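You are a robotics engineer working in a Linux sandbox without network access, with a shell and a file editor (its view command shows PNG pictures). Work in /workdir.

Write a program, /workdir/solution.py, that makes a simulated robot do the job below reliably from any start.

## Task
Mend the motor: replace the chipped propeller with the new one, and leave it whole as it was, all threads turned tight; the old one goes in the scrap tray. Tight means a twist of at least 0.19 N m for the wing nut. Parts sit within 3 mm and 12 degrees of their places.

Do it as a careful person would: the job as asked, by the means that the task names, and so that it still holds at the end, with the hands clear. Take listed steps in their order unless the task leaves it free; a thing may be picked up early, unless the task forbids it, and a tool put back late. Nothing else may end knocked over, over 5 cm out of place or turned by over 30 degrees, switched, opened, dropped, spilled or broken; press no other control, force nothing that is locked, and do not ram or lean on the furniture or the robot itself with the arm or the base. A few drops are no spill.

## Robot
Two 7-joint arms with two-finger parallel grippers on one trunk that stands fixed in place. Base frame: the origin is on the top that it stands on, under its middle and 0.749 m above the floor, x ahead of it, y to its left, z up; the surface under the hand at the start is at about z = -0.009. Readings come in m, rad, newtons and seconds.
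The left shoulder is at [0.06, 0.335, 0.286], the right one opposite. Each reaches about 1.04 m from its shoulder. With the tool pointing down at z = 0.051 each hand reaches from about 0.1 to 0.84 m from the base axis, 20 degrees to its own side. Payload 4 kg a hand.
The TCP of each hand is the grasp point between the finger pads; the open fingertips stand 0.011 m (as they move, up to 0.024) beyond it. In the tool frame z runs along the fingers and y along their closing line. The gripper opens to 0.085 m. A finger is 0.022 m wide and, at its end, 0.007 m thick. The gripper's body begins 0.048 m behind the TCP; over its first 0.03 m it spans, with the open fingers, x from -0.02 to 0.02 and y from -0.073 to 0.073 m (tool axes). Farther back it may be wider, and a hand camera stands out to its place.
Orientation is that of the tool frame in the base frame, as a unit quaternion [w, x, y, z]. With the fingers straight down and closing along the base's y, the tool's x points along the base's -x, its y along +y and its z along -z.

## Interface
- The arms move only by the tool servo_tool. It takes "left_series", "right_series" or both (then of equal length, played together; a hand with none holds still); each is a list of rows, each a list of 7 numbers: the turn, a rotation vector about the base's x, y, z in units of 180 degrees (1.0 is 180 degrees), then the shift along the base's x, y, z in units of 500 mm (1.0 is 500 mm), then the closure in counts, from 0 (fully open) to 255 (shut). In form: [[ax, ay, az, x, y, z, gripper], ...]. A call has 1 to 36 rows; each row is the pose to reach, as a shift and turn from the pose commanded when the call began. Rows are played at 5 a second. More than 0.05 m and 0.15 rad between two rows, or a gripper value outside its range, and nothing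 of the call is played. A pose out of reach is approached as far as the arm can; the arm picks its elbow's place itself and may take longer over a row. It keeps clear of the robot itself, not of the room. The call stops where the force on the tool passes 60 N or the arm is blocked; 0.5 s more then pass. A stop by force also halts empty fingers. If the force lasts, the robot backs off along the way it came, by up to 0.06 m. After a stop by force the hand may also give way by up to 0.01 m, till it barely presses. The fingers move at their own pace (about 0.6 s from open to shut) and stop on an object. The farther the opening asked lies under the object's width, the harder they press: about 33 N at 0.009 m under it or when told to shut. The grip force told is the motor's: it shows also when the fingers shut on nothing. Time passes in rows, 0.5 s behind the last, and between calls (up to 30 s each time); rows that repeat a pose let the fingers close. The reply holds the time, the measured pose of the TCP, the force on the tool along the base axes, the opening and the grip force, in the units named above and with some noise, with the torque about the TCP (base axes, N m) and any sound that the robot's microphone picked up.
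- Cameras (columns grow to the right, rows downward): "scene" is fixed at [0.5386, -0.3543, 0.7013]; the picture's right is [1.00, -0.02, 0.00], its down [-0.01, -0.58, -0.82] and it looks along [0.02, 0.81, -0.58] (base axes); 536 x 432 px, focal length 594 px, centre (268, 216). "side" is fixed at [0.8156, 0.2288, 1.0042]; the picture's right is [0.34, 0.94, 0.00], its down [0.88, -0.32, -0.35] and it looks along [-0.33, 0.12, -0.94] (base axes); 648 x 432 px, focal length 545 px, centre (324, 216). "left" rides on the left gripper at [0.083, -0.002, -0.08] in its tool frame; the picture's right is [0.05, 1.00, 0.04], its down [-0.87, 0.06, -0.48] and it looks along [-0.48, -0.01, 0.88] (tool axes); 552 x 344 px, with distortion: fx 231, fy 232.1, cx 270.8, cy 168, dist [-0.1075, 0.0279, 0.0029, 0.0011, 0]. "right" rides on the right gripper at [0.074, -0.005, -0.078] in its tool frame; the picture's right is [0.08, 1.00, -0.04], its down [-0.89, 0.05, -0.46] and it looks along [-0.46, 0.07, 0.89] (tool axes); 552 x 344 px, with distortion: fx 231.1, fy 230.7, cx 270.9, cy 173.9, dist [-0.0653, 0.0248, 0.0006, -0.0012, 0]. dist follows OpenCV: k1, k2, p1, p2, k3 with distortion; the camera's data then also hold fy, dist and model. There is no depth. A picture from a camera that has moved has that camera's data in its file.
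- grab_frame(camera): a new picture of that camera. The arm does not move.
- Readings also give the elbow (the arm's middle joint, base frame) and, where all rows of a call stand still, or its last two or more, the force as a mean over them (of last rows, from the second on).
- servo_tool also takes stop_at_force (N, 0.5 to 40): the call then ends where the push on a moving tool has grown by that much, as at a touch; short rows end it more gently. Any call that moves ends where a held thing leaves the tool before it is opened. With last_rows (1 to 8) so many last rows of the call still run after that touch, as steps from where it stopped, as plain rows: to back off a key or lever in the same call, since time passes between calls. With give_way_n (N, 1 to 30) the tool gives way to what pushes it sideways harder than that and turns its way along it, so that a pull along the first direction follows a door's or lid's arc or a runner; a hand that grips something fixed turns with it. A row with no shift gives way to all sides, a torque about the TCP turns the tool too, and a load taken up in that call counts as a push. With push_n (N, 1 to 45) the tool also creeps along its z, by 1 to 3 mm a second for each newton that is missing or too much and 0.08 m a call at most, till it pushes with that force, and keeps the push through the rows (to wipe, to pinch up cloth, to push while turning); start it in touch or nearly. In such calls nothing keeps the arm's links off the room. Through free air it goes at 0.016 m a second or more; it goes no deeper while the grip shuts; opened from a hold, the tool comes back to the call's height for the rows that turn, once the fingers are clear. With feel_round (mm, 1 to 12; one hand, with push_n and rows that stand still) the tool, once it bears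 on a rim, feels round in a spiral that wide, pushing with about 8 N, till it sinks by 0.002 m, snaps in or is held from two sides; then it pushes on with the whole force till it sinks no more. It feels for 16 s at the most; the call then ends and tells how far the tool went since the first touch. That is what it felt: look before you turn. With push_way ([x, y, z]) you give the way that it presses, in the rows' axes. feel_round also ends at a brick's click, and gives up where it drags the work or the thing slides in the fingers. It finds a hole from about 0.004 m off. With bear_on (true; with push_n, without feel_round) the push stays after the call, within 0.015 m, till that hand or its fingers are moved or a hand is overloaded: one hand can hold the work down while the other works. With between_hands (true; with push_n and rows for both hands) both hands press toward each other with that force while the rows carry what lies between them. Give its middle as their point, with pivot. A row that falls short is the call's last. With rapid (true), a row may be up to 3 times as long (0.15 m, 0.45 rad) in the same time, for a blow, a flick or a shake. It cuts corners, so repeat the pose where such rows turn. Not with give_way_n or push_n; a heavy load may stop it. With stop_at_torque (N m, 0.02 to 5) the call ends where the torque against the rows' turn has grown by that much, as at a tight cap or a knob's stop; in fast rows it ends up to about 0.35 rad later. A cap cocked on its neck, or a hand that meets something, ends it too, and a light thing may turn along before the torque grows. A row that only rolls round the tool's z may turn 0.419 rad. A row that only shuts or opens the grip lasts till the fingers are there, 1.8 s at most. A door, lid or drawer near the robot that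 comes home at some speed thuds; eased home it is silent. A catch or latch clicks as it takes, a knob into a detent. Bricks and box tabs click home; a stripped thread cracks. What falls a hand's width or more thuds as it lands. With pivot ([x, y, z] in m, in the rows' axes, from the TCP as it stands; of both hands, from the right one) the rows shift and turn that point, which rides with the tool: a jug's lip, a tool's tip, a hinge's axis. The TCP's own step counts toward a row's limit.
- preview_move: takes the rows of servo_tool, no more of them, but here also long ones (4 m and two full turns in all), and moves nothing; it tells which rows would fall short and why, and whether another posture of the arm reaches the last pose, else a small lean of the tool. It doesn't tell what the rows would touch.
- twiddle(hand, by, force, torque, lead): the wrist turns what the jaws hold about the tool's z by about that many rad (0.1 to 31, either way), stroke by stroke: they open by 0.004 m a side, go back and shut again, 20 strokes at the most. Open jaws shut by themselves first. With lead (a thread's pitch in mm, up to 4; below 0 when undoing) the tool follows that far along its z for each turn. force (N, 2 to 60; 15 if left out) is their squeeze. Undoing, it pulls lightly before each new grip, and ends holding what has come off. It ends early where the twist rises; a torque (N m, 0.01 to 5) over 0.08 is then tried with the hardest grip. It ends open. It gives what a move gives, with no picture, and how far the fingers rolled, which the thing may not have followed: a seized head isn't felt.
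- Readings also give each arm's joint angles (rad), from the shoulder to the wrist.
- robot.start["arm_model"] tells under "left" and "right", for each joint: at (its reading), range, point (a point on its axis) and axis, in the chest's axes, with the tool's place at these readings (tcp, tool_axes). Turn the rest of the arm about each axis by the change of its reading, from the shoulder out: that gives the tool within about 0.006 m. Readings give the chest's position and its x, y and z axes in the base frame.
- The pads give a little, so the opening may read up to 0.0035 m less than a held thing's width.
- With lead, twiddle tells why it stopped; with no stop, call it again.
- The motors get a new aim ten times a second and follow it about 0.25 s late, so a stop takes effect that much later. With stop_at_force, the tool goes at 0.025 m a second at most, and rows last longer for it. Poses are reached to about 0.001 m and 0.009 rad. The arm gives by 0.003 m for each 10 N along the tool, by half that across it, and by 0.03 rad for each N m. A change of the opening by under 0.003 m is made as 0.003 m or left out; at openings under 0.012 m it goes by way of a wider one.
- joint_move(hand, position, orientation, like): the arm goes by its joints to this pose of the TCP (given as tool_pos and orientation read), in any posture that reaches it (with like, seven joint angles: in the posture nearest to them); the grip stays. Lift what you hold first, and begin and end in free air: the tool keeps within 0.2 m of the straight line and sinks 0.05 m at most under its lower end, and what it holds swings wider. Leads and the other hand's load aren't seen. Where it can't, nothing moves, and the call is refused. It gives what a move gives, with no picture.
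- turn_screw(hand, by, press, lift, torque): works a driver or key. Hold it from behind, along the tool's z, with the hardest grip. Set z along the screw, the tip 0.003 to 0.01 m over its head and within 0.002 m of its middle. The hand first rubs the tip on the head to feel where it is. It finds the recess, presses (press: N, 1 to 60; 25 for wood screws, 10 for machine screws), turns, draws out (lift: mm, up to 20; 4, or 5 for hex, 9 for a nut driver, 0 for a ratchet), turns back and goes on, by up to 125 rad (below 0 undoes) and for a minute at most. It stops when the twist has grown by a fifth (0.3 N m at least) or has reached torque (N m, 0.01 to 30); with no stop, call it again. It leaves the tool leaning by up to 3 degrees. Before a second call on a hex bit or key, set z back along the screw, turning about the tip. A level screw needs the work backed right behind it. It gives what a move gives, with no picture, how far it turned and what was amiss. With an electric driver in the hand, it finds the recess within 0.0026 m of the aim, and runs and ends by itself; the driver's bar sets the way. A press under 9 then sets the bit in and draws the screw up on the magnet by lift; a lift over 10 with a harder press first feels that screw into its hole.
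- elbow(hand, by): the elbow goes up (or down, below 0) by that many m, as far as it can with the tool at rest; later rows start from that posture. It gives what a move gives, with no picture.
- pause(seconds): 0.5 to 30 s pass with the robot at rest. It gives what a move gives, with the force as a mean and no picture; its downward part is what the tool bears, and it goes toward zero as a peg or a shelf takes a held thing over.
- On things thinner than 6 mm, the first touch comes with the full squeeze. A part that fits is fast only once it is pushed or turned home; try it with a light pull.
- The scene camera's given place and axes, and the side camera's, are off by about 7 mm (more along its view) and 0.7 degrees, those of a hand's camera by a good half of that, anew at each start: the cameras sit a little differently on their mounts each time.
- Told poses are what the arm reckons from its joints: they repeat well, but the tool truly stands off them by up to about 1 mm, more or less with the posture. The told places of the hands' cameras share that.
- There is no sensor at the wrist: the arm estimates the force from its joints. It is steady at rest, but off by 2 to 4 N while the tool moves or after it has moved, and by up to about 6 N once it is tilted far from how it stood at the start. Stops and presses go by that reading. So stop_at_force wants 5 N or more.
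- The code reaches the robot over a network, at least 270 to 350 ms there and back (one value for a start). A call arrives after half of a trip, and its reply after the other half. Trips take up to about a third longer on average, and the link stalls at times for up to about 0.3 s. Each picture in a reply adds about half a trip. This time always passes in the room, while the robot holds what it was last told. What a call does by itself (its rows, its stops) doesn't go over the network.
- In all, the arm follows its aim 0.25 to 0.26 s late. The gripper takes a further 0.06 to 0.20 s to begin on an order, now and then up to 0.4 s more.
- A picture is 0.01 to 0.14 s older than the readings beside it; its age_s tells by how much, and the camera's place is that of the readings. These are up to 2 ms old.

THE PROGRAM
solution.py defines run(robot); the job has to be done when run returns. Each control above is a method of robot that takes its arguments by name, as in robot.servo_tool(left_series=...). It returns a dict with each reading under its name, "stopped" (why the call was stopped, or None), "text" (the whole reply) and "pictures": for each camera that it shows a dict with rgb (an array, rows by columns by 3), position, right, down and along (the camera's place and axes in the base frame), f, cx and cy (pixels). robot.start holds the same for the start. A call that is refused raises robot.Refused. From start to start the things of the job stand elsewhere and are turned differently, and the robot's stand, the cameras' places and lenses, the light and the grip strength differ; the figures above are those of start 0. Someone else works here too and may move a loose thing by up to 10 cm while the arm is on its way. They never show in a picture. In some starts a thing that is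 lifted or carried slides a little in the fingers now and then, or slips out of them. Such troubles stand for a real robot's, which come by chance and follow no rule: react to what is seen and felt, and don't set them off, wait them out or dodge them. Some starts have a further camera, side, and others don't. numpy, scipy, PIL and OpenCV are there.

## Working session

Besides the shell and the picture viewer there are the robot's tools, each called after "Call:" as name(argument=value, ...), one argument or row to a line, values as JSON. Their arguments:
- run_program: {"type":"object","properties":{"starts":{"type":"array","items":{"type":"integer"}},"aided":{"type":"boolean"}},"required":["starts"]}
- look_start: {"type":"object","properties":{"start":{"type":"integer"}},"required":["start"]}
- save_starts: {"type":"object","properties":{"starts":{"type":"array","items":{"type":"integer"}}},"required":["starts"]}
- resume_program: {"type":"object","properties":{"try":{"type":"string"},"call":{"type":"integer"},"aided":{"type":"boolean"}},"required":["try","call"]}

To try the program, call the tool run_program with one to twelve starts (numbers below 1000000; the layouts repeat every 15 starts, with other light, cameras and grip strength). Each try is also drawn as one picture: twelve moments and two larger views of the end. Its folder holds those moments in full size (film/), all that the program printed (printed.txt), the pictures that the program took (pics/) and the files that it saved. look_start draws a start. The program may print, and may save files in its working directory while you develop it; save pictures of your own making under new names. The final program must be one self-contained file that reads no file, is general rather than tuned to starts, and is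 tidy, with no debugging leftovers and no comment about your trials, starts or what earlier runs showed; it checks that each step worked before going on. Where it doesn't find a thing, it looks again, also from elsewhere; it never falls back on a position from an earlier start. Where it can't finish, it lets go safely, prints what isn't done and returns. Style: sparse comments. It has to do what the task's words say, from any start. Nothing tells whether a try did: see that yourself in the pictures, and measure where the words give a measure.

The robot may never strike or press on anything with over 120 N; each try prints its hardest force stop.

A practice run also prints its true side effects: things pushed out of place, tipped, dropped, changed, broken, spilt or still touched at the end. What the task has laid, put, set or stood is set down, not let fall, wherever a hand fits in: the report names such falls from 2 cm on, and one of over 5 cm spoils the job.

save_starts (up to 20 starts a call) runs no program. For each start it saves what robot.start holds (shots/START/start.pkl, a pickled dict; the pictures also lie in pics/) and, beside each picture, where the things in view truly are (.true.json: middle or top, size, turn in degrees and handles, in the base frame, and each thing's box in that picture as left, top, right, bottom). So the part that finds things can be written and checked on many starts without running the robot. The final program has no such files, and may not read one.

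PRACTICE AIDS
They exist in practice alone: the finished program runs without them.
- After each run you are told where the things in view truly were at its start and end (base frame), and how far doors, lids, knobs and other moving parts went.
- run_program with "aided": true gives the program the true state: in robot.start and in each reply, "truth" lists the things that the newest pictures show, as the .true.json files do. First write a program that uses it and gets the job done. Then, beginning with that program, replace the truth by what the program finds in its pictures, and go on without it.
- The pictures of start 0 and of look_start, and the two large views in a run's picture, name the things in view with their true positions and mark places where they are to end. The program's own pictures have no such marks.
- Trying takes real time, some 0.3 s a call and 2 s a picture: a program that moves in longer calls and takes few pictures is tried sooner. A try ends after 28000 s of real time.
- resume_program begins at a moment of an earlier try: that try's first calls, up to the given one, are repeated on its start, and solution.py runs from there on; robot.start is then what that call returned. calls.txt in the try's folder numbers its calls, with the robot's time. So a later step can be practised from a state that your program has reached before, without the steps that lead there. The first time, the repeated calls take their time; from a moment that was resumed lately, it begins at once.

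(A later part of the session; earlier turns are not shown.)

Call:
run_program(
  starts=[345,346,347,348,351,356],
  aided=true,
)

```text
start 345: the program ran to its end; ended at 633 s after 295 calls; force stops 0; side effects: tp nut on the floor; picture: runs/047_start345/film.png
truly, at the start (base frame, m): new propeller middle [0.381, 0.322, 0.008], turned -70.0 degrees; zinc anode washer middle [0.505, 0.412, 0.099], turned 46.0 degrees; wing nut middle [0.505, 0.412, 0.114], turned 46.0 degrees; chipped propeller middle [0.505, 0.412, 0.078], turned 46.0 degrees; scrap tray top [0.649, 0.559, -0.006], turned 54.0 degrees; leaflet middle [0.399, 0.677, 0.123], turned 47.0 degrees; yellow plug middle [0.092, 0.183, -0.002], turned 9.0 degrees
truly, at the end (base frame, m): new propeller middle [0.381, 0.322, 0.008], turned -70.0 degrees; zinc anode washer middle [0.505, 0.412, 0.099], turned 46.0 degrees; wing nut middle [1.294, -0.074, -0.739], turned -120.0 degrees; chipped propeller middle [0.505, 0.412, 0.078], turned 46.0 degrees; scrap tray top [0.649, 0.559, -0.006], turned 54.0 degrees
The wing nut is not where it should be; looking for it.
The wing nut is not where it should be; looking for it.
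The wing nut is not where it should be; looking for it.
The wing nut is not where it should be; looking for it.
The wing nut is not where it should be; looking for it.
END the wing nut is nowhere in sight

start 346: the program ran to its end; ended at 682 s after 312 calls; force stops 0; side effects: none; picture: runs/047_start346/film.png
truly, at the start (base frame, m): new propeller middle [0.288, 0.158, 0.009], turned -179.0 degrees; zinc anode washer middle [0.444, 0.307, 0.1], turned 44.0 degrees; wing nut middle [0.444, 0.307, 0.117], turned -48.0 degrees; chipped propeller middle [0.444, 0.307, 0.079], turned 44.0 degrees; scrap tray top [0.601, 0.43, -0.005], turned 26.0 degrees; leaflet middle [0.257, 0.589, 0.124], turned 49.0 degrees; scrap tray middle [0.601, 0.43, 0.003], turned 26.0 degrees
truly, at the end (base frame, m): new propeller middle [0.292, 0.162, 0.009], turned -177.0 degrees; zinc anode washer middle [0.444, 0.307, 0.1], turned 44.0 degrees; wing nut middle [0.411, 0.098, 0.002], turned 11.0 degrees; chipped propeller middle [0.444, 0.307, 0.079], turned 44.0 degrees; scrap tray top [0.601, 0.43, -0.005], turned 26.0 degrees
The wing nut is not where it should be; looking for it.
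solution.py:696: RuntimeWarning: invalid value encountered in arccos
  askew = np.arccos(min(1, abs(grip.R[2, 2]) if self.shape is PROPELLER else -grip.R[2, 2]))
The wing nut is not where it should be; looking for it.
The wing nut is not where it should be; looking for it.
The wing nut is not where it should be; looking for it.
The wing nut is not where it should be; looking for it.
The wing nut is not where it should be; looking for it.
END the wing nut keeps getting away

start 347: the program ran to its end; ended at 771 s after 360 calls; force stops 0; side effects: none; picture: runs/047_start347/film.png
truly, at the start (base frame, m): new propeller middle [0.257, 0.358, 0.008], turned 137.0 degrees; zinc anode washer middle [0.467, 0.462, 0.1], turned 50.0 degrees; wing nut middle [0.467, 0.462, 0.118], turned -19.0 degrees; chipped propeller middle [0.467, 0.462, 0.078], turned 50.0 degrees; scrap tray top [0.575, 0.6, -0.005], turned 31.0 degrees; leaflet middle [0.225, 0.701, 0.124], turned 56.0 degrees
truly, at the end (base frame, m): new propeller middle [0.257, 0.358, 0.008], turned 137.0 degrees; zinc anode washer middle [0.467, 0.462, 0.1], turned 50.0 degrees; wing nut middle [0.625, 0.467, 0.002], turned 25.0 degrees; chipped propeller middle [0.467, 0.462, 0.078], turned 50.0 degrees; scrap tray top [0.575, 0.6, -0.005], turned 31.0 degrees; scrap tray middle [0.575, 0.6, 0.002], turned 31.0 degrees
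The wing nut is not where it should be; looking for it.
The wing nut is not where it should be; looking for it.
The wing nut is not where it should be; looking for it.
The wing nut is not where it should be; looking for it.
END the wing nut could not be picked up

start 348: the program ran to its end; ended at 619 s after 278 calls; force stops 0; side effects: none; picture: runs/047_start348/film.png
truly, at the start (base frame, m): new propeller middle [0.281, 0.29, 0.011], turned -41.0 degrees; zinc anode washer middle [0.5, 0.37, 0.103], turned 44.0 degrees; wing nut middle [0.5, 0.37, 0.118], turned 44.0 degrees; chipped propeller middle [0.5, 0.37, 0.081], turned 44.0 degrees; scrap tray top [0.621, 0.512, -0.002], turned 33.0 degrees; leaflet middle [0.36, 0.656, 0.127], turned 31.0 degrees; scrap tray middle [0.621, 0.512, 0.005], turned 33.0 degrees
truly, at the end (base frame, m): new propeller middle [0.281, 0.29, 0.011], turned -41.0 degrees; zinc anode washer middle [0.5, 0.37, 0.103], turned 44.0 degrees; wing nut middle [0.504, 0.238, 0.016], turned 143.0 degrees; chipped propeller middle [0.5, 0.37, 0.081], turned 44.0 degrees; scrap tray top [0.621, 0.512, -0.002], turned 33.0 degrees; scrap tray middle [0.621, 0.512, 0.005], turned 33.0 degrees
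The wing nut is not where it should be; looking for it.
The wing nut is not where it should be; looking for it.
The wing nut is not where it should be; looking for it.
The wing nut is not where it should be; looking for it.
The wing nut is not where it should be; looking for it.
The wing nut is not where it should be; looking for it.
END the wing nut keeps getting away

start 351: the program ran to its end; ended at 413 s after 166 calls; force stops 0; side effects: none; picture: runs/047_start351/film.png
truly, at the start (base frame, m): new propeller middle [0.244, -0.323, 0.016], turned 113.0 degrees; zinc anode washer middle [0.209, -0.601, 0.108], turned -88.0 degrees; wing nut middle [0.209, -0.601, 0.126], turned -119.0 degrees; chipped propeller middle [0.209, -0.601, 0.086], turned -88.0 degrees; scrap tray top [0.214, -0.81, 0.002], turned -96.0 degrees; yellow plug middle [0.396, -0.124, 0.007], turned -134.0 degrees; scrap tray middle [0.214, -0.81, 0.01], turned -96.0 degrees
truly, at the end (base frame, m): new propeller middle [0.244, -0.323, 0.016], turned 113.0 degrees; zinc anode washer middle [0.209, -0.601, 0.108], turned -88.0 degrees; wing nut middle [0.1, -0.387, 0.009], turned -43.0 degrees; chipped propeller middle [0.209, -0.601, 0.086], turned -88.0 degrees; scrap tray top [0.214, -0.81, 0.002], turned -96.0 degrees; leaflet middle [0.487, -0.519, 0.132], turned -95.0 degrees; scrap tray middle [0.214, -0.81, 0.01], turned -96.0 degrees
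The wing nut is not where it should be; looking for it.
The wing nut is not where it should be; looking for it.
The wing nut is not where it should be; looking for it.
The wing nut is not where it should be; looking for it.
END the arm cannot reach

start 356: the program ran to its end; ended at 311 s after 125 calls; force stops 0; side effects: none; picture: runs/047_start356/film.png
truly, at the start (base frame, m): new propeller middle [0.158, -0.123, 0.015], turned 176.0 degrees; zinc anode washer middle [0.23, -0.372, 0.107], turned -84.0 degrees; wing nut middle [0.23, -0.372, 0.122], turned -84.0 degrees; chipped propeller middle [0.23, -0.372, 0.085], turned -84.0 degrees; scrap tray top [0.275, -0.565, 0.002], turned -93.0 degrees; leaflet middle [0.516, -0.246, 0.131], turned -80.0 degrees; scrap tray middle [0.275, -0.565, 0.009], turned -93.0 degrees; yellow plug middle [0.367, 0.099, 0.006], turned -104.0 degrees
truly, at the end (base frame, m): new propeller middle [0.158, -0.123, 0.015], turned 176.0 degrees; zinc anode washer middle [0.23, -0.372, 0.107], turned -84.0 degrees; wing nut middle [0.406, -0.412, 0.009], turned -15.0 degrees; chipped propeller middle [0.23, -0.372, 0.085], turned -84.0 degrees; scrap tray middle [0.275, -0.565, 0.009], turned -93.0 degrees; leaflet middle [0.517, -0.246, 0.131], turned -80.0 degrees
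The wing nut is not where it should be; looking for it.
END the arm was stopped: stopped in row 15 (right hand): the arm was blocked (forearm on something outside); the commanded pose is now the measured one
```

```bash
cd /workdir && ls && ls dev && cat build.sh && wc -l dev/p*.py
```

```text
__pycache__
build.sh
dev
drops.py
ev.sh
leaf.py
lg.sh
lg2.sh
lg3.sh
lg4.sh
mont.py
pics
runs
sc.py
shots
side.py
solution.py
start0
summ.py
v
_e.py
base.py
c1.py
cal.pkl
data.py
dbg.py
e1.py
e2.py
e3.py
e4.py
e5.py
e6.py
e7.py
ed.py
fitnut.py
fitprop.py
ik.py
lib0.py
p0_head.py
p1a_view.py
p1b_find.py
p2_arm.py
p3_job.bak1
p3_job.bak2
p3_job.bak3
p3_job.py
prop.pkl
t_a.py
t_b.py
t_cal.py
t_free.py
t_geo.py
t_hand.py
t_lay.py
t_leg.py
t_lie.py
t_map.py
t_motor.py
t_part.py
t_peak.py
t_red.py
t_reg.py
t_wash.py
x1.py
x2.py
x3.py
x4.py
x5.py
x6.py
x7.py
#!/bin/bash
cd /workdir
if [ "$1" = final ]; then cat dev/p0_head.py dev/p1a_view.py dev/p1b_find.py dev/p2_arm.py dev/p3_job.py | grep -v '#D$' > solution.py
else cat dev/p0_head.py dev/p1a_view.py dev/p1b_find.py dev/p2_arm.py dev/dbg.py dev/p3_job.py $1 > solution.py; fi
python3 -m py_compile solution.py && wc -l solution.py
   76 dev/p0_head.py
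  185 dev/p1a_view.py
  220 dev/p1b_find.py
  137 dev/p2_arm.py
  811 dev/p3_job.py
 1429 total
```

```bash
cd /workdir && cat dev/p0_head.py dev/p1a_view.py
```

```text
"""Replace the chipped propeller: nut and washer off, propellers changed, washer and nut back on."""
from collections import namedtuple
from contextlib import suppress

import cv2
import numpy as np
from scipy import ndimage
from scipy.optimize import least_squares
from scipy.spatial.transform import Rotation

PI = np.pi
UP = np.array([0.0, 0.0, 1.0])
DOWN = np.diag([-1.0, 1.0, -1.0])


class Failed(Exception):
    """A step that cannot be finished."""


class Lost(Failed):
    """A part is not in the fingers, or not where it was taken to be."""

    def __str__(self):
        return "a part has got away"


def turn(vector):
    return Rotation.from_rotvec(vector).as_matrix()


def turn_vector(matrix):
    return Rotation.from_matrix(matrix).as_rotvec()


def rz(angle):
    return turn([0, 0, angle])


def wrap(angle, period=2 * PI):
    return (angle + period / 2) % period - period / 2


def at(xy, z):
    return np.array([xy[0], xy[1], z], float)


def heading(angle):
    return np.array([np.cos(angle), np.sin(angle), 0.0])


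def bearing(vector):
    return np.arctan2(vector[1], vector[0])


def span(a, b):
    return np.hypot(a[0] - b[0], a[1] - b[1])


def swing(a, b):
    """The shortest turn that takes the unit vector a to b."""
    axis = np.cross(a, b)
    size = np.linalg.norm(axis)
    return turn(axis / max(size, 1e-12) * np.arctan2(size, np.dot(a, b)))


def split(R):
    """A tool orientation as a yaw and the lean that remains."""
    yaw = bearing((swing(R[:, 2], -UP) @ R @ DOWN)[:, 0])
    return yaw, turn_vector(rz(-yaw) @ R @ DOWN)


def tool(yaw, lean=0.0):
    """Fingers down, leaning about their closing line; the wrist moves toward heading(yaw)."""
    return rz(yaw) @ turn([0, lean, 0]) @ DOWN


class View:
    """A picture with its camera; fix is the shift and turn of the camera on its mount."""

    def __init__(self, picture, fix=np.zeros(6), fingers=()):
        self.rgb = cv2.GaussianBlur(picture["rgb"].astype(np.float32), (0, 0), 0.6)
        self.size = np.array(self.rgb.shape[1::-1])
        self.focal = np.array([picture["f"], picture.get("fy", picture["f"])])
        self.centre = np.array([picture["cx"], picture["cy"]]) - 0.5
        self.dist = np.array(picture.get("dist", np.zeros(5)), float)
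        axes = np.column_stack([picture["right"], picture["down"], picture["along"]])
        self.told = np.array(picture["position"], float), Rotation.from_matrix(axes).as_matrix()
        self.fingers = fingers
        self.correct(fix)

    def correct(self, fix):
        self.eye = self.told[0] + self.told[1] @ fix[:3]
        self.axes = self.told[1] @ turn(fix[3:])

    def project(self, points):
        local = (np.asarray(points) - self.eye) @ self.axes
        x, y = np.moveaxis(local[..., :2] / np.maximum(local[..., 2:], 1e-3), -1, 0)
        k1, k2, p1, p2, k3 = self.dist
        r2 = np.minimum(x * x + y * y, 3.5)
        radial = 1 + r2 * (k1 + r2 * (k2 + r2 * k3))
        near = r2 < 3.5
        u = x * radial + near * (2 * p1 * x * y + p2 * (r2 + 2 * x * x))
        v = y * radial + near * (2 * p2 * x * y + p1 * (r2 + 2 * y * y))
        return np.stack([u, v], -1) * self.focal + self.centre

    def ray(self, pixel):
        flat = ((np.asarray(pixel, float) - self.centre) / self.focal).reshape(1, 1, 2)
        flat = cv2.undistortPointsIter(flat, np.eye(3), self.dist, None, None, (cv2.TERM_CRITERIA_COUNT, 30, 0))
        ray = self.axes @ np.append(flat.ravel(), 1.0)
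        return ray / np.linalg.norm(ray)

    def on_level(self, pixel, z):
        ray = self.ray(pixel)
        return self.eye + ray * (z - self.eye[2]) / min(ray[2], -1e-3)

    def sample(self, pixels, image=None):
        image = self.rgb if image is None else image
        grid = np.clip(pixels, -9, 9999).astype(np.float32).reshape(len(pixels), -1, 2)
        values = cv2.remap(image, grid, None, cv2.INTER_LINEAR, borderMode=cv2.BORDER_REPLICATE)
        return values.reshape(pixels.shape[:-1] + image.shape[2:])

    def clear(self):
        """The pixels that the hand's own fingers do not cover."""
        mask = np.zeros(self.rgb.shape[:2], np.float32)
        mask[3:-3, 3:-3] = 1
        for corners in self.fingers:
            pixels = np.clip(self.project(corners), -3000, 3000)
            cv2.fillConvexPoly(mask, cv2.convexHull(np.round(pixels).astype(np.int32)), 0)
        return mask

    def sees(self, pixels):
        return self.sample(pixels, self.clear()) > 0.99

    def plan(self, centre, half, cell):
        """The picture redrawn on a level grid (rows along x), with where it is valid and the grid."""
        steps = np.arange(-round(half / cell), round(half / cell) + 1) * cell
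        grid = centre + np.stack(np.broadcast_arrays(steps[:, None], steps[None, :], 0.0), -1)
        pixels = self.project(grid)
        return self.sample(pixels), self.sees(pixels), grid


def redness(rgb):
    return np.log((rgb[..., 0] + 12) / (np.maximum(rgb[..., 1], 0.8 * rgb[..., 2]) + 12))


def ring(radius, z, count=40):
    angles = np.arange(count) * 2 * PI / count
    return np.column_stack([radius * np.cos(angles), radius * np.sin(angles), np.full(count, z)])


def box(xs, ys, zs):
    return np.array([[x, y, z] for x in xs for y in ys for z in zs], float)


def bevelled(xs, ys, zs, bevel):
    inner = [(low + bevel, high - bevel) for low, high in (xs, ys, zs)]
    return np.vstack([box(xs, inner[1], inner[2]), box(inner[0], ys, inner[2]), box(inner[0], inner[1], zs)])


class Shape:
    """A part as convex pieces and as rims (points, facing) seen from one side, about its middle."""

    def __init__(self, pieces, rims=(), tint=None):
        self.points = np.vstack([*pieces, *(points for points, _ in rims)])
        self.height = np.ptp(self.points[:, 2])
        self.points[:, 2] -= self.height / 2
        groups = np.split(np.arange(len(self.points)),
                          np.cumsum([len(p) for p in pieces] + [len(p) for p, _ in rims])[:-1])
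        self.pieces = groups[:len(pieces)]
        self.rims = list(zip(groups[len(pieces):], (facing for _, facing in rims)))
        self.tint = tint

    def hulls(self, view, p, R):
        pixels = view.project(p + self.points @ R.T)
        return pixels, [piece[cv2.convexHull(pixels[piece].astype(np.float32), returnPoints=False).ravel()]
                        for piece in self.pieces]

    def outline(self, view, p, R, spacing=1.5):
        """Points on the visible edges, their normals in the picture, and which of them bound the part."""
        pixels, hulls = self.hulls(view, p, R)
        toward = (view.eye - p) @ R[:, 2] / np.linalg.norm(view.eye - p)
        loops = hulls + [rim for rim, facing in self.rims if facing * toward > 0.3]
        sides = [pixels[np.roll(loop, -1)] - pixels[loop] for loop in loops]
        normals = [side[:, ::-1] * [1, -1] / (np.linalg.norm(side, axis=1)[:, None] + 1e-9) for side in sides]
        samples = []
        for k, loop in enumerate(loops):
            along = np.append(0, np.cumsum(np.linalg.norm(sides[k], axis=1)))
            count = int(np.clip(along[-1] / spacing, 12, 150))
            place = np.interp((np.arange(count) + 0.5) / count * along[-1], along, np.arange(len(along)))
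            edge = np.minimum(place.astype(int), len(loop) - 1)
            part = (place - edge)[:, None]
            spot = pixels[loop[edge]] + part * sides[k][edge]
            points = (1 - part) * self.points[loop[edge]] + part * self.points[np.roll(loop, -1)[edge]]
            keep = np.ones(count, bool)
            for other in range(len(hulls)) if k < len(hulls) else ():
                if other != k:
                    beyond = spot @ normals[other].T - np.sum(pixels[hulls[other]] * normals[other], 1)
                    keep &= beyond.max(1) > 1.0
            samples.append((points[keep], normals[k][edge][keep], np.full(keep.sum(), k < len(hulls))))
        return [np.concatenate(column) for column in zip(*samples)]


class Edges:
    """The picture's edges that lie within reach pixels of a shape's outline."""

    def __init__(self, view, shape, p, R, reach):
        points, normals, outer = shape.outline(view, p, R)
        pixels = view.project(p + points @ R.T)
        offsets = np.arange(-reach - 1, reach + 1.01, 0.5)
        colours = view.sample(pixels[:, None] + offsets[:, None] * normals[:, None])
        slope = np.linalg.norm(colours[:, 2:] - colours[:, :-2], axis=2)
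        if shape.tint:
            tint = shape.tint(colours)
            fall = ndimage.maximum_filter1d(tint[:, :-2] - tint[:, 2:], 5, axis=1)
            slope *= np.where(outer[:, None], np.clip(fall / 0.06, 0.02, 1), 1)
        offsets = offsets[2:-2]
        before, here, after = slope[:, :-2], slope[:, 1:-1], slope[:, 2:]
        peaks = here * ((here >= before) & (here > after))
        best = np.argmax(np.sqrt(peaks) * np.exp(-0.5 * (offsets / reach) ** 2), axis=1)
        pick = np.arange(len(best)), best
        shift = 0.25 * (after - before)[pick] / np.maximum((2 * here - before - after)[pick], 1e-6)
        contrast = peaks[pick] / (0.08 * colours.mean((1, 2)) + 3)
        self.view, self.points, self.normals, self.outer = view, points, normals, outer
        self.seen = view.sees(pixels)
        self.pixels = pixels + (offsets[best] + np.clip(shift, -0.3, 0.3))[:, None] * normals
        self.weight = self.seen * contrast ** 2 / (1 + contrast ** 2)

    def gaps(self, p, R):
        return np.sum((self.view.project(p + self.points @ R.T) - self.pixels) * self.normals, 1)

    def errors(self, p, R, scale):
        gaps = self.gaps(p, R)
        return gaps * np.sqrt(self.weight / (1 + (gaps / scale) ** 2))

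    def score(self, p, R):
        """The share of the outline in view that lies on a clear edge."""
        return np.sum(self.weight * np.exp(-0.5 * (self.gaps(p, R) / 0.7) ** 2)) / max(
            self.seen.sum(), 0.5 * len(self.seen))


def tip_length(width):
    """How far the fingertips stand beyond the TCP at an opening."""
    return np.sqrt(0.0571 ** 2 - (width / 2 - 0.0058) ** 2) - 0.0332


def tip_droop(R, width):
    """How far the fingertips' lowest corner lies under their middle."""
    return np.abs(R[2, :2]) @ [0.011, width / 2 + 0.007]


def finger_boxes(p, R, width):
    half, tip = width / 2, tip_length(width)
    boxes = [box((-0.022, 0.022), (-0.08, 0.08), (-0.075, -0.045))]
    for side in (-1, 1):
        boxes.append(box((-0.0125, 0.0125), (side * (half - 0.001), side * (half + 0.009)), (-0.03, tip + 0.0015)))
        boxes.append(np.vstack([box((-0.015, 0.015), (side * (half + 0.004), side * (half + 0.018)), (tip - 0.015,)),
                                box((-0.022, 0.022), (side * (half - 0.002), side * (half + 0.035)), (tip - 0.04,)),
                                box((-0.022, 0.022), (0, side * 0.08), (-0.06,))]))
    return [p + corners @ R.T for corners in boxes]
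```

```bash
cd /workdir && cat dev/p1b_find.py
```

```text
def millimetres(*pieces):
    return [np.vstack(piece) / 1000 for piece in pieces]


WING = bevelled((9.3, 21.8), (-2.9, 2.9), (3.3, 21), 1.25)
BOSS = [ring(10.4, 0), ring(10.8, 0.4), ring(10.8, 14.7), ring(10.4, 15.1)]
BLADE = np.array([(22, -10.1, 9.5), (49.6, -20.9, 10.8), (75.2, -23.4, 13.3), (90.5, -19.4, 14.7),
                  (98.6, -10.6, 17.5), (97.5, -4.6, 17.8), (89.7, 6, 19.5), (76.1, 14.8, 20.9),
                  (59.8, 18, 22.5), (46.3, 18.3, 23.1), (22.2, 10.9, 24.2)])
HUB = [ring(26, 0), ring(26, 25.3), ring(21, 34)]
SLOT = box((-0.025, 0.025), (-0.0025, 0.0025), (0,))[[0, 1, 3, 2]]
OPPOSITE = [-1, -1, 1]
NUT = Shape(millimetres(BOSS, WING, WING * OPPOSITE), [(ring(0.0052, 0.0151), 1), (ring(0.0052, 0), -1)], redness)
PROPELLER = Shape(millimetres(HUB, BLADE, BLADE * OPPOSITE),
                  [(ring(0.0051, 0.034), 1), (ring(0.021, 0.034), 1), (ring(0.0255, 0), -1), (SLOT, -1)])
WASHER = Shape(millimetres([ring(13, 0), ring(14, 1), ring(14, 8), ring(13, 9)]),
               [(ring(0.0052, 0.009), 1), (ring(0.0139, 0.008), 1), (ring(0.0052, 0), -1), (ring(0.0139, 0.001), -1)])
TRAY = Shape([np.vstack([box((-0.065, 0.065), (-0.125, 0.125), (0.019, 0.022)),
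                         box((-0.062, 0.062), (-0.122, 0.122), (0,))])])

# Heights over the bench of the propeller's seat, the washer's, the nut's and the shaft's end.
PROPELLER_SEAT, WASHER_SEAT, NUT_SEAT, SHAFT_END = 0.070, 0.104, 0.113, 0.125
PITCH = 0.0015
CELL = 0.005

Pose = namedtuple("Pose", "p R score", defaults=[0.0])
LEVEL = np.array([0.01, 0.01, 1e-5, 1e-5, 1e-5, 0.2])
ON_SHAFT = np.array([0.0003, 0.0003, 0.004, 1e-5, 1e-5, 0.2])
SLID = np.array([0.00015, 0.00015, 0.004, 1e-5, 1e-5, 0.2])
IN_HAND = np.array([0.003, 0.0005, 0.002, 0.01, 0.1, 0.1])
LOOSE = np.array([0.01, 0.01, 0.005, 0.2, 0.2, 0.2])


def turns_of(count, tips=(0,)):
    """Turns spread over half a circle, each after each tipping about x."""
    return [rz(k * PI / count) @ turn([tip, 0, 0]) for tip in tips for k in range(count)]


def tilt_of(pose):
    return np.arccos(np.clip(pose.R[2, 2], -1, 1))


def is_flat(pose):
    return abs(pose.R[2, 2]) > 0.9999


def yaw_of(pose):
    return bearing(pose.R[:, 0])


def fit(shape, views, guess, slack, reaches=(6, 4, 2.5, 2), frame=np.eye(3)):
    """Lay a shape's outline on the pictures' edges; slack is the doubt in its shift and turn along frame."""
    def pose(x):
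        x = x * slack
        return guess.p + frame @ x[:3], turn(frame @ x[3:]) @ guess.R

    def errors(x):
        p, R = pose(x)
        return np.concatenate([e.errors(p, R, reach / 2) for e in edges] + [x])

    x = np.zeros(6)
    for reach in reaches:
        edges = [Edges(view, shape, *pose(x), reach) for view in views]
        x = least_squares(errors, x, max_nfev=4).x
    showing = max(sum(min(1, 2 * e.seen.mean()) for e in edges), np.ceil(0.6 * len(views)))
    return Pose(*pose(x), sum(e.score(*pose(x)) for e in edges) / showing)


def best_fit(shape, views, guesses, slack, frame=np.eye(3)):
    rough = sorted((fit(shape, views, guess, slack, (6, 3), frame) for guess in guesses), key=lambda f: -f.score)
    fine = [fit(shape, views, guess, slack, (4, 2.5, 2, 2), frame) for guess in rough[:3]]
    return max(fine, key=lambda f: f.score, default=Pose(np.zeros(3), np.eye(3)))


def red_spots(view, z):
    """Red patches of about the nut's size, as (pixel, point on the level z)."""
    red, spots = redness(view.rgb) * view.clear(), []
    for level in (0.45, 0.6, 0.8):
        mask = cv2.morphologyEx((red > level).astype(np.uint8), cv2.MORPH_CLOSE, np.ones((3, 3), np.uint8))
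        count, labels, stats, centres = cv2.connectedComponentsWithStats(mask)
        for k in np.flatnonzero(stats[1:, cv2.CC_STAT_AREA] > 12) + 1:
            p = view.on_level(centres[k], z)
            depth = (p - view.eye) @ view.axes[:, 2]
            area = stats[k, cv2.CC_STAT_AREA] * depth ** 3 / np.linalg.norm(p - view.eye) / np.prod(view.focal)
            if 1.2e-4 < area < 1.5e-3 and all(span(p, other) > 0.025 for _, other in spots):
                if np.percentile(red[labels == k], 75) > level + 0.1:
                    spots.append((centres[k], p))
    return spots


def motor_places(views):
    """Where a red patch stands on something dark, the likeliest first."""
    z = NUT_SEAT + 0.005
    body = np.vstack([ring(0.022, -0.04, 12), ring(0.03, -0.07, 12)])
    spots = []
    for k, view in enumerate(views):
        bright = np.percentile(view.rgb.max(2), 75)
        for _, p in red_spots(view, z):
            colours = view.sample(view.project(p + body))
            dark = np.mean((colours.max(1) < 0.7 * bright) & (redness(colours) < 0.3))
            if dark > 0.4 and np.hypot(*p[:2]) < 1.2:
                spots.append((k, p, dark))
    places = []
    for _, p, _ in spots:
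        near = {k: (q, dark) for k, q, dark in spots if span(p, q) < 0.04}
        places.append((sum(dark ** 2 for _, dark in near.values()), np.mean([q for q, _ in near.values()], 0)))
    places = [p for _, p in sorted(places, key=lambda place: -place[0])]
    return [p for k, p in enumerate(places) if all(span(p, q) > 0.04 for q in places[:k])]


def motor_in(view, near):
    """The poses of the nut and of the propeller under it, if the picture shows them close to a point."""
    for _, p in sorted(red_spots(view, near[2]), key=lambda spot: span(spot[1], near)):
        if span(p, near) < 0.06:
            nut = best_fit(NUT, [view], [Pose(p, R) for R in turns_of(6)], LEVEL)
            under = nut.p - 0.0375 * UP
            propeller = best_fit(PROPELLER, [view], [Pose(under, R) for R in turns_of(20)], ON_SHAFT)
            if nut.score > 0.35 and propeller.score > 0.25:
                return nut, propeller
    return None


def calibrate(views, nut, z_doubt, fix=None):
    """The hand camera's error on its mount and the nut's pose, from pictures of the nut from all round."""
    doubt = np.array([0.02, 0.02, z_doubt, 0.3, 0.004, 0.004, 0.006, 0.007, 0.007, 0.007])
    first = np.r_[nut.p, yaw_of(nut), np.zeros(6)]

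    def apply(x):
        values = first + x * doubt
        for view in views:
            view.correct(values[4:])
        return values[:3], rz(values[3])

    def spot_errors(x):
        p, _ = apply(x)
        return np.concatenate([view.project(p) - pixel for view, pixel in spots] + [x])

    def edge_errors(x):
        p, R = apply(x)
        return np.concatenate([e.errors(p, R, reach / 2) for e in edges] + [x])

    if fix is None:
        spots = [(view, pixel) for view in views for pixel, p in red_spots(view, nut.p[2]) if span(p, nut.p) < 0.04]
        x = least_squares(spot_errors, np.zeros(10), loss="soft_l1", f_scale=2).x
    else:
        x = np.r_[np.zeros(4), fix] / doubt
    for reach in (6, 4, 3, 2, 2):
        p, R = apply(x)
        edges = [Edges(view, NUT, p, R, reach) for view in views]
        x = least_squares(edge_errors, x, max_nfev=8).x
    p, R = apply(x)
    return (x * doubt)[4:], Pose(p, R, np.mean([e.score(p, R) for e in edges]))


def outline_peaks(shape, view, centre, half, cell, turns, count=4):
    """Places on a level where the picture's edges run like the shape's outline in one of the given turns."""
    image, valid, grid = view.plan(centre, half, cell)
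    image = cv2.GaussianBlur(image, (0, 0), 1.2)
    gx, gy = np.gradient(image, axis=(0, 1))
    total = np.sum(gx * gx + gy * gy, 2) + (0.03 * image.mean(2) + 1) ** 2
    field = np.dstack([np.sum(gx * gx - gy * gy, 2), np.sum(2 * gx * gy, 2)]) * (valid / total)[..., None]
    radius = int(np.linalg.norm(shape.points, axis=1).max() / cell) + 3
    field = np.pad(field, ((radius, radius), (radius, radius), (0, 0))).astype(np.float32)
    far = 200 * (view.eye - centre)
    cy, cx = radius + 0.5 + far[:2] / cell
    above = View({"rgb": np.zeros((1, 1, 3)), "position": far, "right": [0, 1, 0], "down": [1, 0, 0],
                  "along": -UP, "f": far[2] / cell, "cx": cx, "cy": cy})
    scores = []
    for R in turns:
        points, normals, _ = shape.outline(above, np.zeros(3), R, 1.0)
        columns, rows = np.round(above.project(points @ R.T)).astype(int).T
        ny, nx = normals.T
        pattern = np.zeros((2 * radius + 1, 2 * radius + 1, 2), np.float32)
        np.add.at(pattern, (rows, columns), np.column_stack([nx * nx - ny * ny, 2 * nx * ny]) / len(points))
        scores.append(cv2.matchTemplate(field, pattern, cv2.TM_CCORR))
    score, which = np.max(scores, 0), np.argmax(scores, 0)
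    peaks = np.argwhere((score == ndimage.maximum_filter(score, radius // 2 | 1)) & (score > 0.12))
    peaks = sorted(map(tuple, peaks), key=lambda peak: -score[peak])[:count]
    return [Pose(grid[peak], turns[which[peak]], score[peak]) for peak in peaks]


def is_grey(shape, view, pose):
    colour = np.median(view.sample(view.project(pose.p + 0.75 * shape.points @ pose.R.T)), 0)
    return np.ptp(colour) < 0.42 * (colour.max() + 12)


def sightings(shape, view, z):
    """Rough poses in which a picture may show a part whose middle is at about the height z."""
    centre, half = at(view.eye, z), 1.15 * (view.eye[2] - z)
    if shape is NUT:
        turns = turns_of(6, [0, PI / 2, -PI / 2, 2.5, -2.5])
        return [Pose(p, R) for _, p in red_spots(view, z) for R in turns]
    if shape is WASHER:
        return [pose for turns, count in (([np.eye(3)], 6), (turns_of(8, [PI / 2]), 6))
                for pose in outline_peaks(shape, view, centre, half, 0.0015, turns, count)
                if is_grey(shape, view, pose)]
    return [pose for peak in outline_peaks(shape, view, centre, half, 0.003, turns_of(24, [0, PI]), 3)
            for face in (0, PI) for pose in outline_peaks(shape, view, peak.p, 0.12, 0.003, turns_of(36, [face]), 1)]


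def footprint(grid, pose, half_x, half_y):
    local = (grid - pose.p) @ rz(yaw_of(pose))
    return (np.abs(local[..., 0]) < half_x) & (np.abs(local[..., 1]) < half_y)


def depth_in(mask):
    """How far each cell of a plan lies inside a mask; below zero outside it."""
    return CELL * (ndimage.distance_transform_edt(mask) - ndimage.distance_transform_edt(~mask))


def bare_bench(image, sample):
    """The cells of a plan that are smooth and coloured like most of the sample's cells."""
    logs = np.log(cv2.GaussianBlur(image, (0, 0), 0.8) + 12)
    slope = np.linalg.norm(np.concatenate(np.gradient(logs, axis=(0, 1)), 2), axis=2)
    usual = np.median(logs[sample], 0)
    light = np.mean(logs - usual, 2)
    hue = np.linalg.norm(logs - usual - light[..., None], axis=2)
    return (hue < 0.08 + 0.35 * np.std(usual)) & (np.abs(light) < 0.5) & (slope < 0.12)
```

```bash
cd /workdir && cat dev/p2_arm.py
```

```text
class Arm:
    """One arm, moved in absolute poses."""

    def __init__(self, robot, side):
        self.robot, self.side, self.reply = robot, side, robot.start
        model = robot.start["arm_model"][side]
        joints = np.array(model["point"])
        self.shoulder = at(joints[0], joints[1][2]) + robot.start["chest position"]
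        self.links = upper, fore = np.linalg.norm(joints[[3, 5]] - joints[[1, 3]], axis=1)
        self.hand = np.linalg.norm(model["tcp"] - joints[5])
        self.nearest = np.sqrt(upper ** 2 + fore ** 2 + 2 * upper * fore * np.cos(model["range"][3][1]))
        self.most_bend = model["range"][5][1]
        self.sense = np.sign(model["axis"][0][2])
        self.aim = self.p, self.R
        self.width = self.opening

    def read(self, name):
        return np.array(self.reply[f"{self.side}_{name}"], float)

    @property
    def p(self):
        return self.read("tool_pos")

    @property
    def R(self):
        return Rotation.from_quat(np.roll(self.read("orientation"), -1)).as_matrix()

    @property
    def opening(self):
        return float(self.read("opening"))

    @property
    def tips(self):
        """The height of the fingertips' lowest corner."""
        return self.p[2] + tip_length(self.opening) * self.R[2, 2] - tip_droop(self.R, self.opening)

    def room(self, p, R):
        """How far a pose lies inside the arm's reach, with the elbow up."""
        upper, fore = self.links
        wrist = p - self.hand * R[:, 2] - self.shoulder
        stretch = np.linalg.norm(wrist)
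        sag = np.arccos(np.clip((fore ** 2 + stretch ** 2 - upper ** 2) / (2 * fore * stretch), -1, 1))
        slope = np.arcsin(wrist[2] / stretch) - sag
        bend = np.arccos(np.clip(R[:, 2] @ at(np.cos(slope) * heading(bearing(wrist)), np.sin(slope)), -1, 1))
        return min(stretch - self.nearest, upper + fore - 0.01 - stretch, 0.1 * (self.most_bend - bend))

    def slant(self, p):
        """The least tipping of an upright hand that brings p within reach."""
        axis = np.cross(UP, heading(bearing(p - self.shoulder)))
        tips = [turn(angle * axis) for angle in np.arange(0, 0.12, 0.005)]
        return next((tip for tip in tips if self.room(p, tip @ DOWN) > 0.004), tips[0])

    def mid_yaw(self, p):
        """The yaw at which the last joint is in the middle of its range."""
        return bearing(p - self.shoulder) + PI

    def roll(self, p, yaw):
        return wrap(yaw - self.mid_yaw(p))

    def roll_now(self):
        last_joint = self.read("joint angles")[6] * self.sense
        return last_joint + wrap(self.roll(self.aim[0], split(self.aim[1])[0]) - last_joint)

    def play(self, poses, **options):
        """Play (position, orientation[, opening]) rows; returns why they were stopped."""
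        for first in range(0, len(poses), 36):
            rows, (p0, R0) = [], self.aim
            for p, R, *width in poses[first:first + 36]:
                self.width = width[0] if width else self.width
                closure = np.clip(round(255 * (1 - self.width / 0.085)), 0, 255)
                rows.append([float(v) for v in (*turn_vector(R @ R0.T) / PI, *(p - p0) / 0.5, closure)])
            self.reply = self.robot.servo_tool(**{f"{self.side}_series": rows}, **options)
            stopped = self.reply["stopped"] or "out of reach" * ("out of reach" in self.reply["text"])
            if "row's line" in stopped:
                way = (p - p0) / np.linalg.norm(p - p0)
                self.aim = p0 + way * np.dot(self.p - p0, way), R if np.allclose(R, R0, atol=0.005) else self.R
            elif stopped or "push_n" in options:
                self.aim = self.p, self.R
            else:
                self.aim = p, R
            if stopped:
                return stopped
        return None

    def move(self, p, R=None, width=None, speed=0.2, rest=1, **options):
        """Go straight to a pose, rolling the way that the last joint allows."""
        p0, R0 = self.aim
        R = R0 if R is None else R
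        (yaw0, lean0), (yaw1, lean1) = split(R0), split(R)
        roll = self.roll_now() - wrap(self.mid_yaw(p) - self.mid_yaw(p0))
        yaw = wrap(yaw1 - yaw0)
        if abs(roll + yaw) > PI + 0.2:
            yaw = wrap(roll + yaw) - roll
        angle = abs(yaw) + np.linalg.norm(lean1 - lean0)
        count = int(np.ceil(max(np.linalg.norm(p - p0) / (0.2 * speed), angle / 0.14, 1)))
        parts = list(np.arange(1, count + 1) / count)
        if speed > 0.05:
            parts = [0.3 / count] + parts[:-1] + [1 - 0.3 / count, 1.0]
        self.width = self.width if width is None else width
        return self.play([(p0 + s * (p - p0), rz(yaw0 + s * yaw) @ turn(lean0 + s * (lean1 - lean0)) @ DOWN)
                          for s in parts + [1.0] * rest], **options)

    def spin(self, p, R):
        """Roll briskly about the tool's own axis into a pose close by."""
        roll = self.roll_now()
        angle = self.roll(p, split(R)[0]) - roll
        count = int(np.ceil(abs(angle) / 0.38))
        self.play([(p, R @ rz(angle * left)) for left in np.linspace(1, 0, count + 1)] + [(p, R)])

    def settle(self, p, R, within=0.0005):
        """Go to a pose close by, and take up what the commanded pose has drifted."""
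        for _ in range(3):
            if np.linalg.norm(p - self.p) < within and np.linalg.norm(turn_vector(R @ self.R.T)) < 0.04:
                break
            self.aim = 0.2 * self.aim[0] + 0.8 * self.p, self.aim[1]
            self.move(p, R, speed=0.025)

    def hang_over(self, place):
        """Go high over a place by the joints, so that the elbow ends straight up."""
        p, roll = at(place, 0.42), np.clip(self.roll_now(), -2.1, 2.1)
        R = tool(self.mid_yaw(p) + roll)
        like = np.array([self.sense * bearing(p - self.shoulder), 0.2, 0, 1.4, 0, 1.5, self.sense * roll])
        self.move(at(self.p, max(self.p[2], p[2])))
        with suppress(self.robot.Refused):
            self.reply = self.robot.joint_move(hand=self.side, position=p.tolist(), like=like.tolist(),
                                               orientation=np.roll(Rotation.from_matrix(R).as_quat(), 1).tolist())
            self.aim = (self.p, self.R) if self.reply["stopped"] else (p, R)
            show(self, 'JOINTS %s' % self.read('joint angles'))  #D
        self.move(p, R)

    def step_aside(self):
        self.hang_over(self.shoulder + [0.3, 0, 0])

    def jaws(self, width):
        self.play([(*self.aim, width)])
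```

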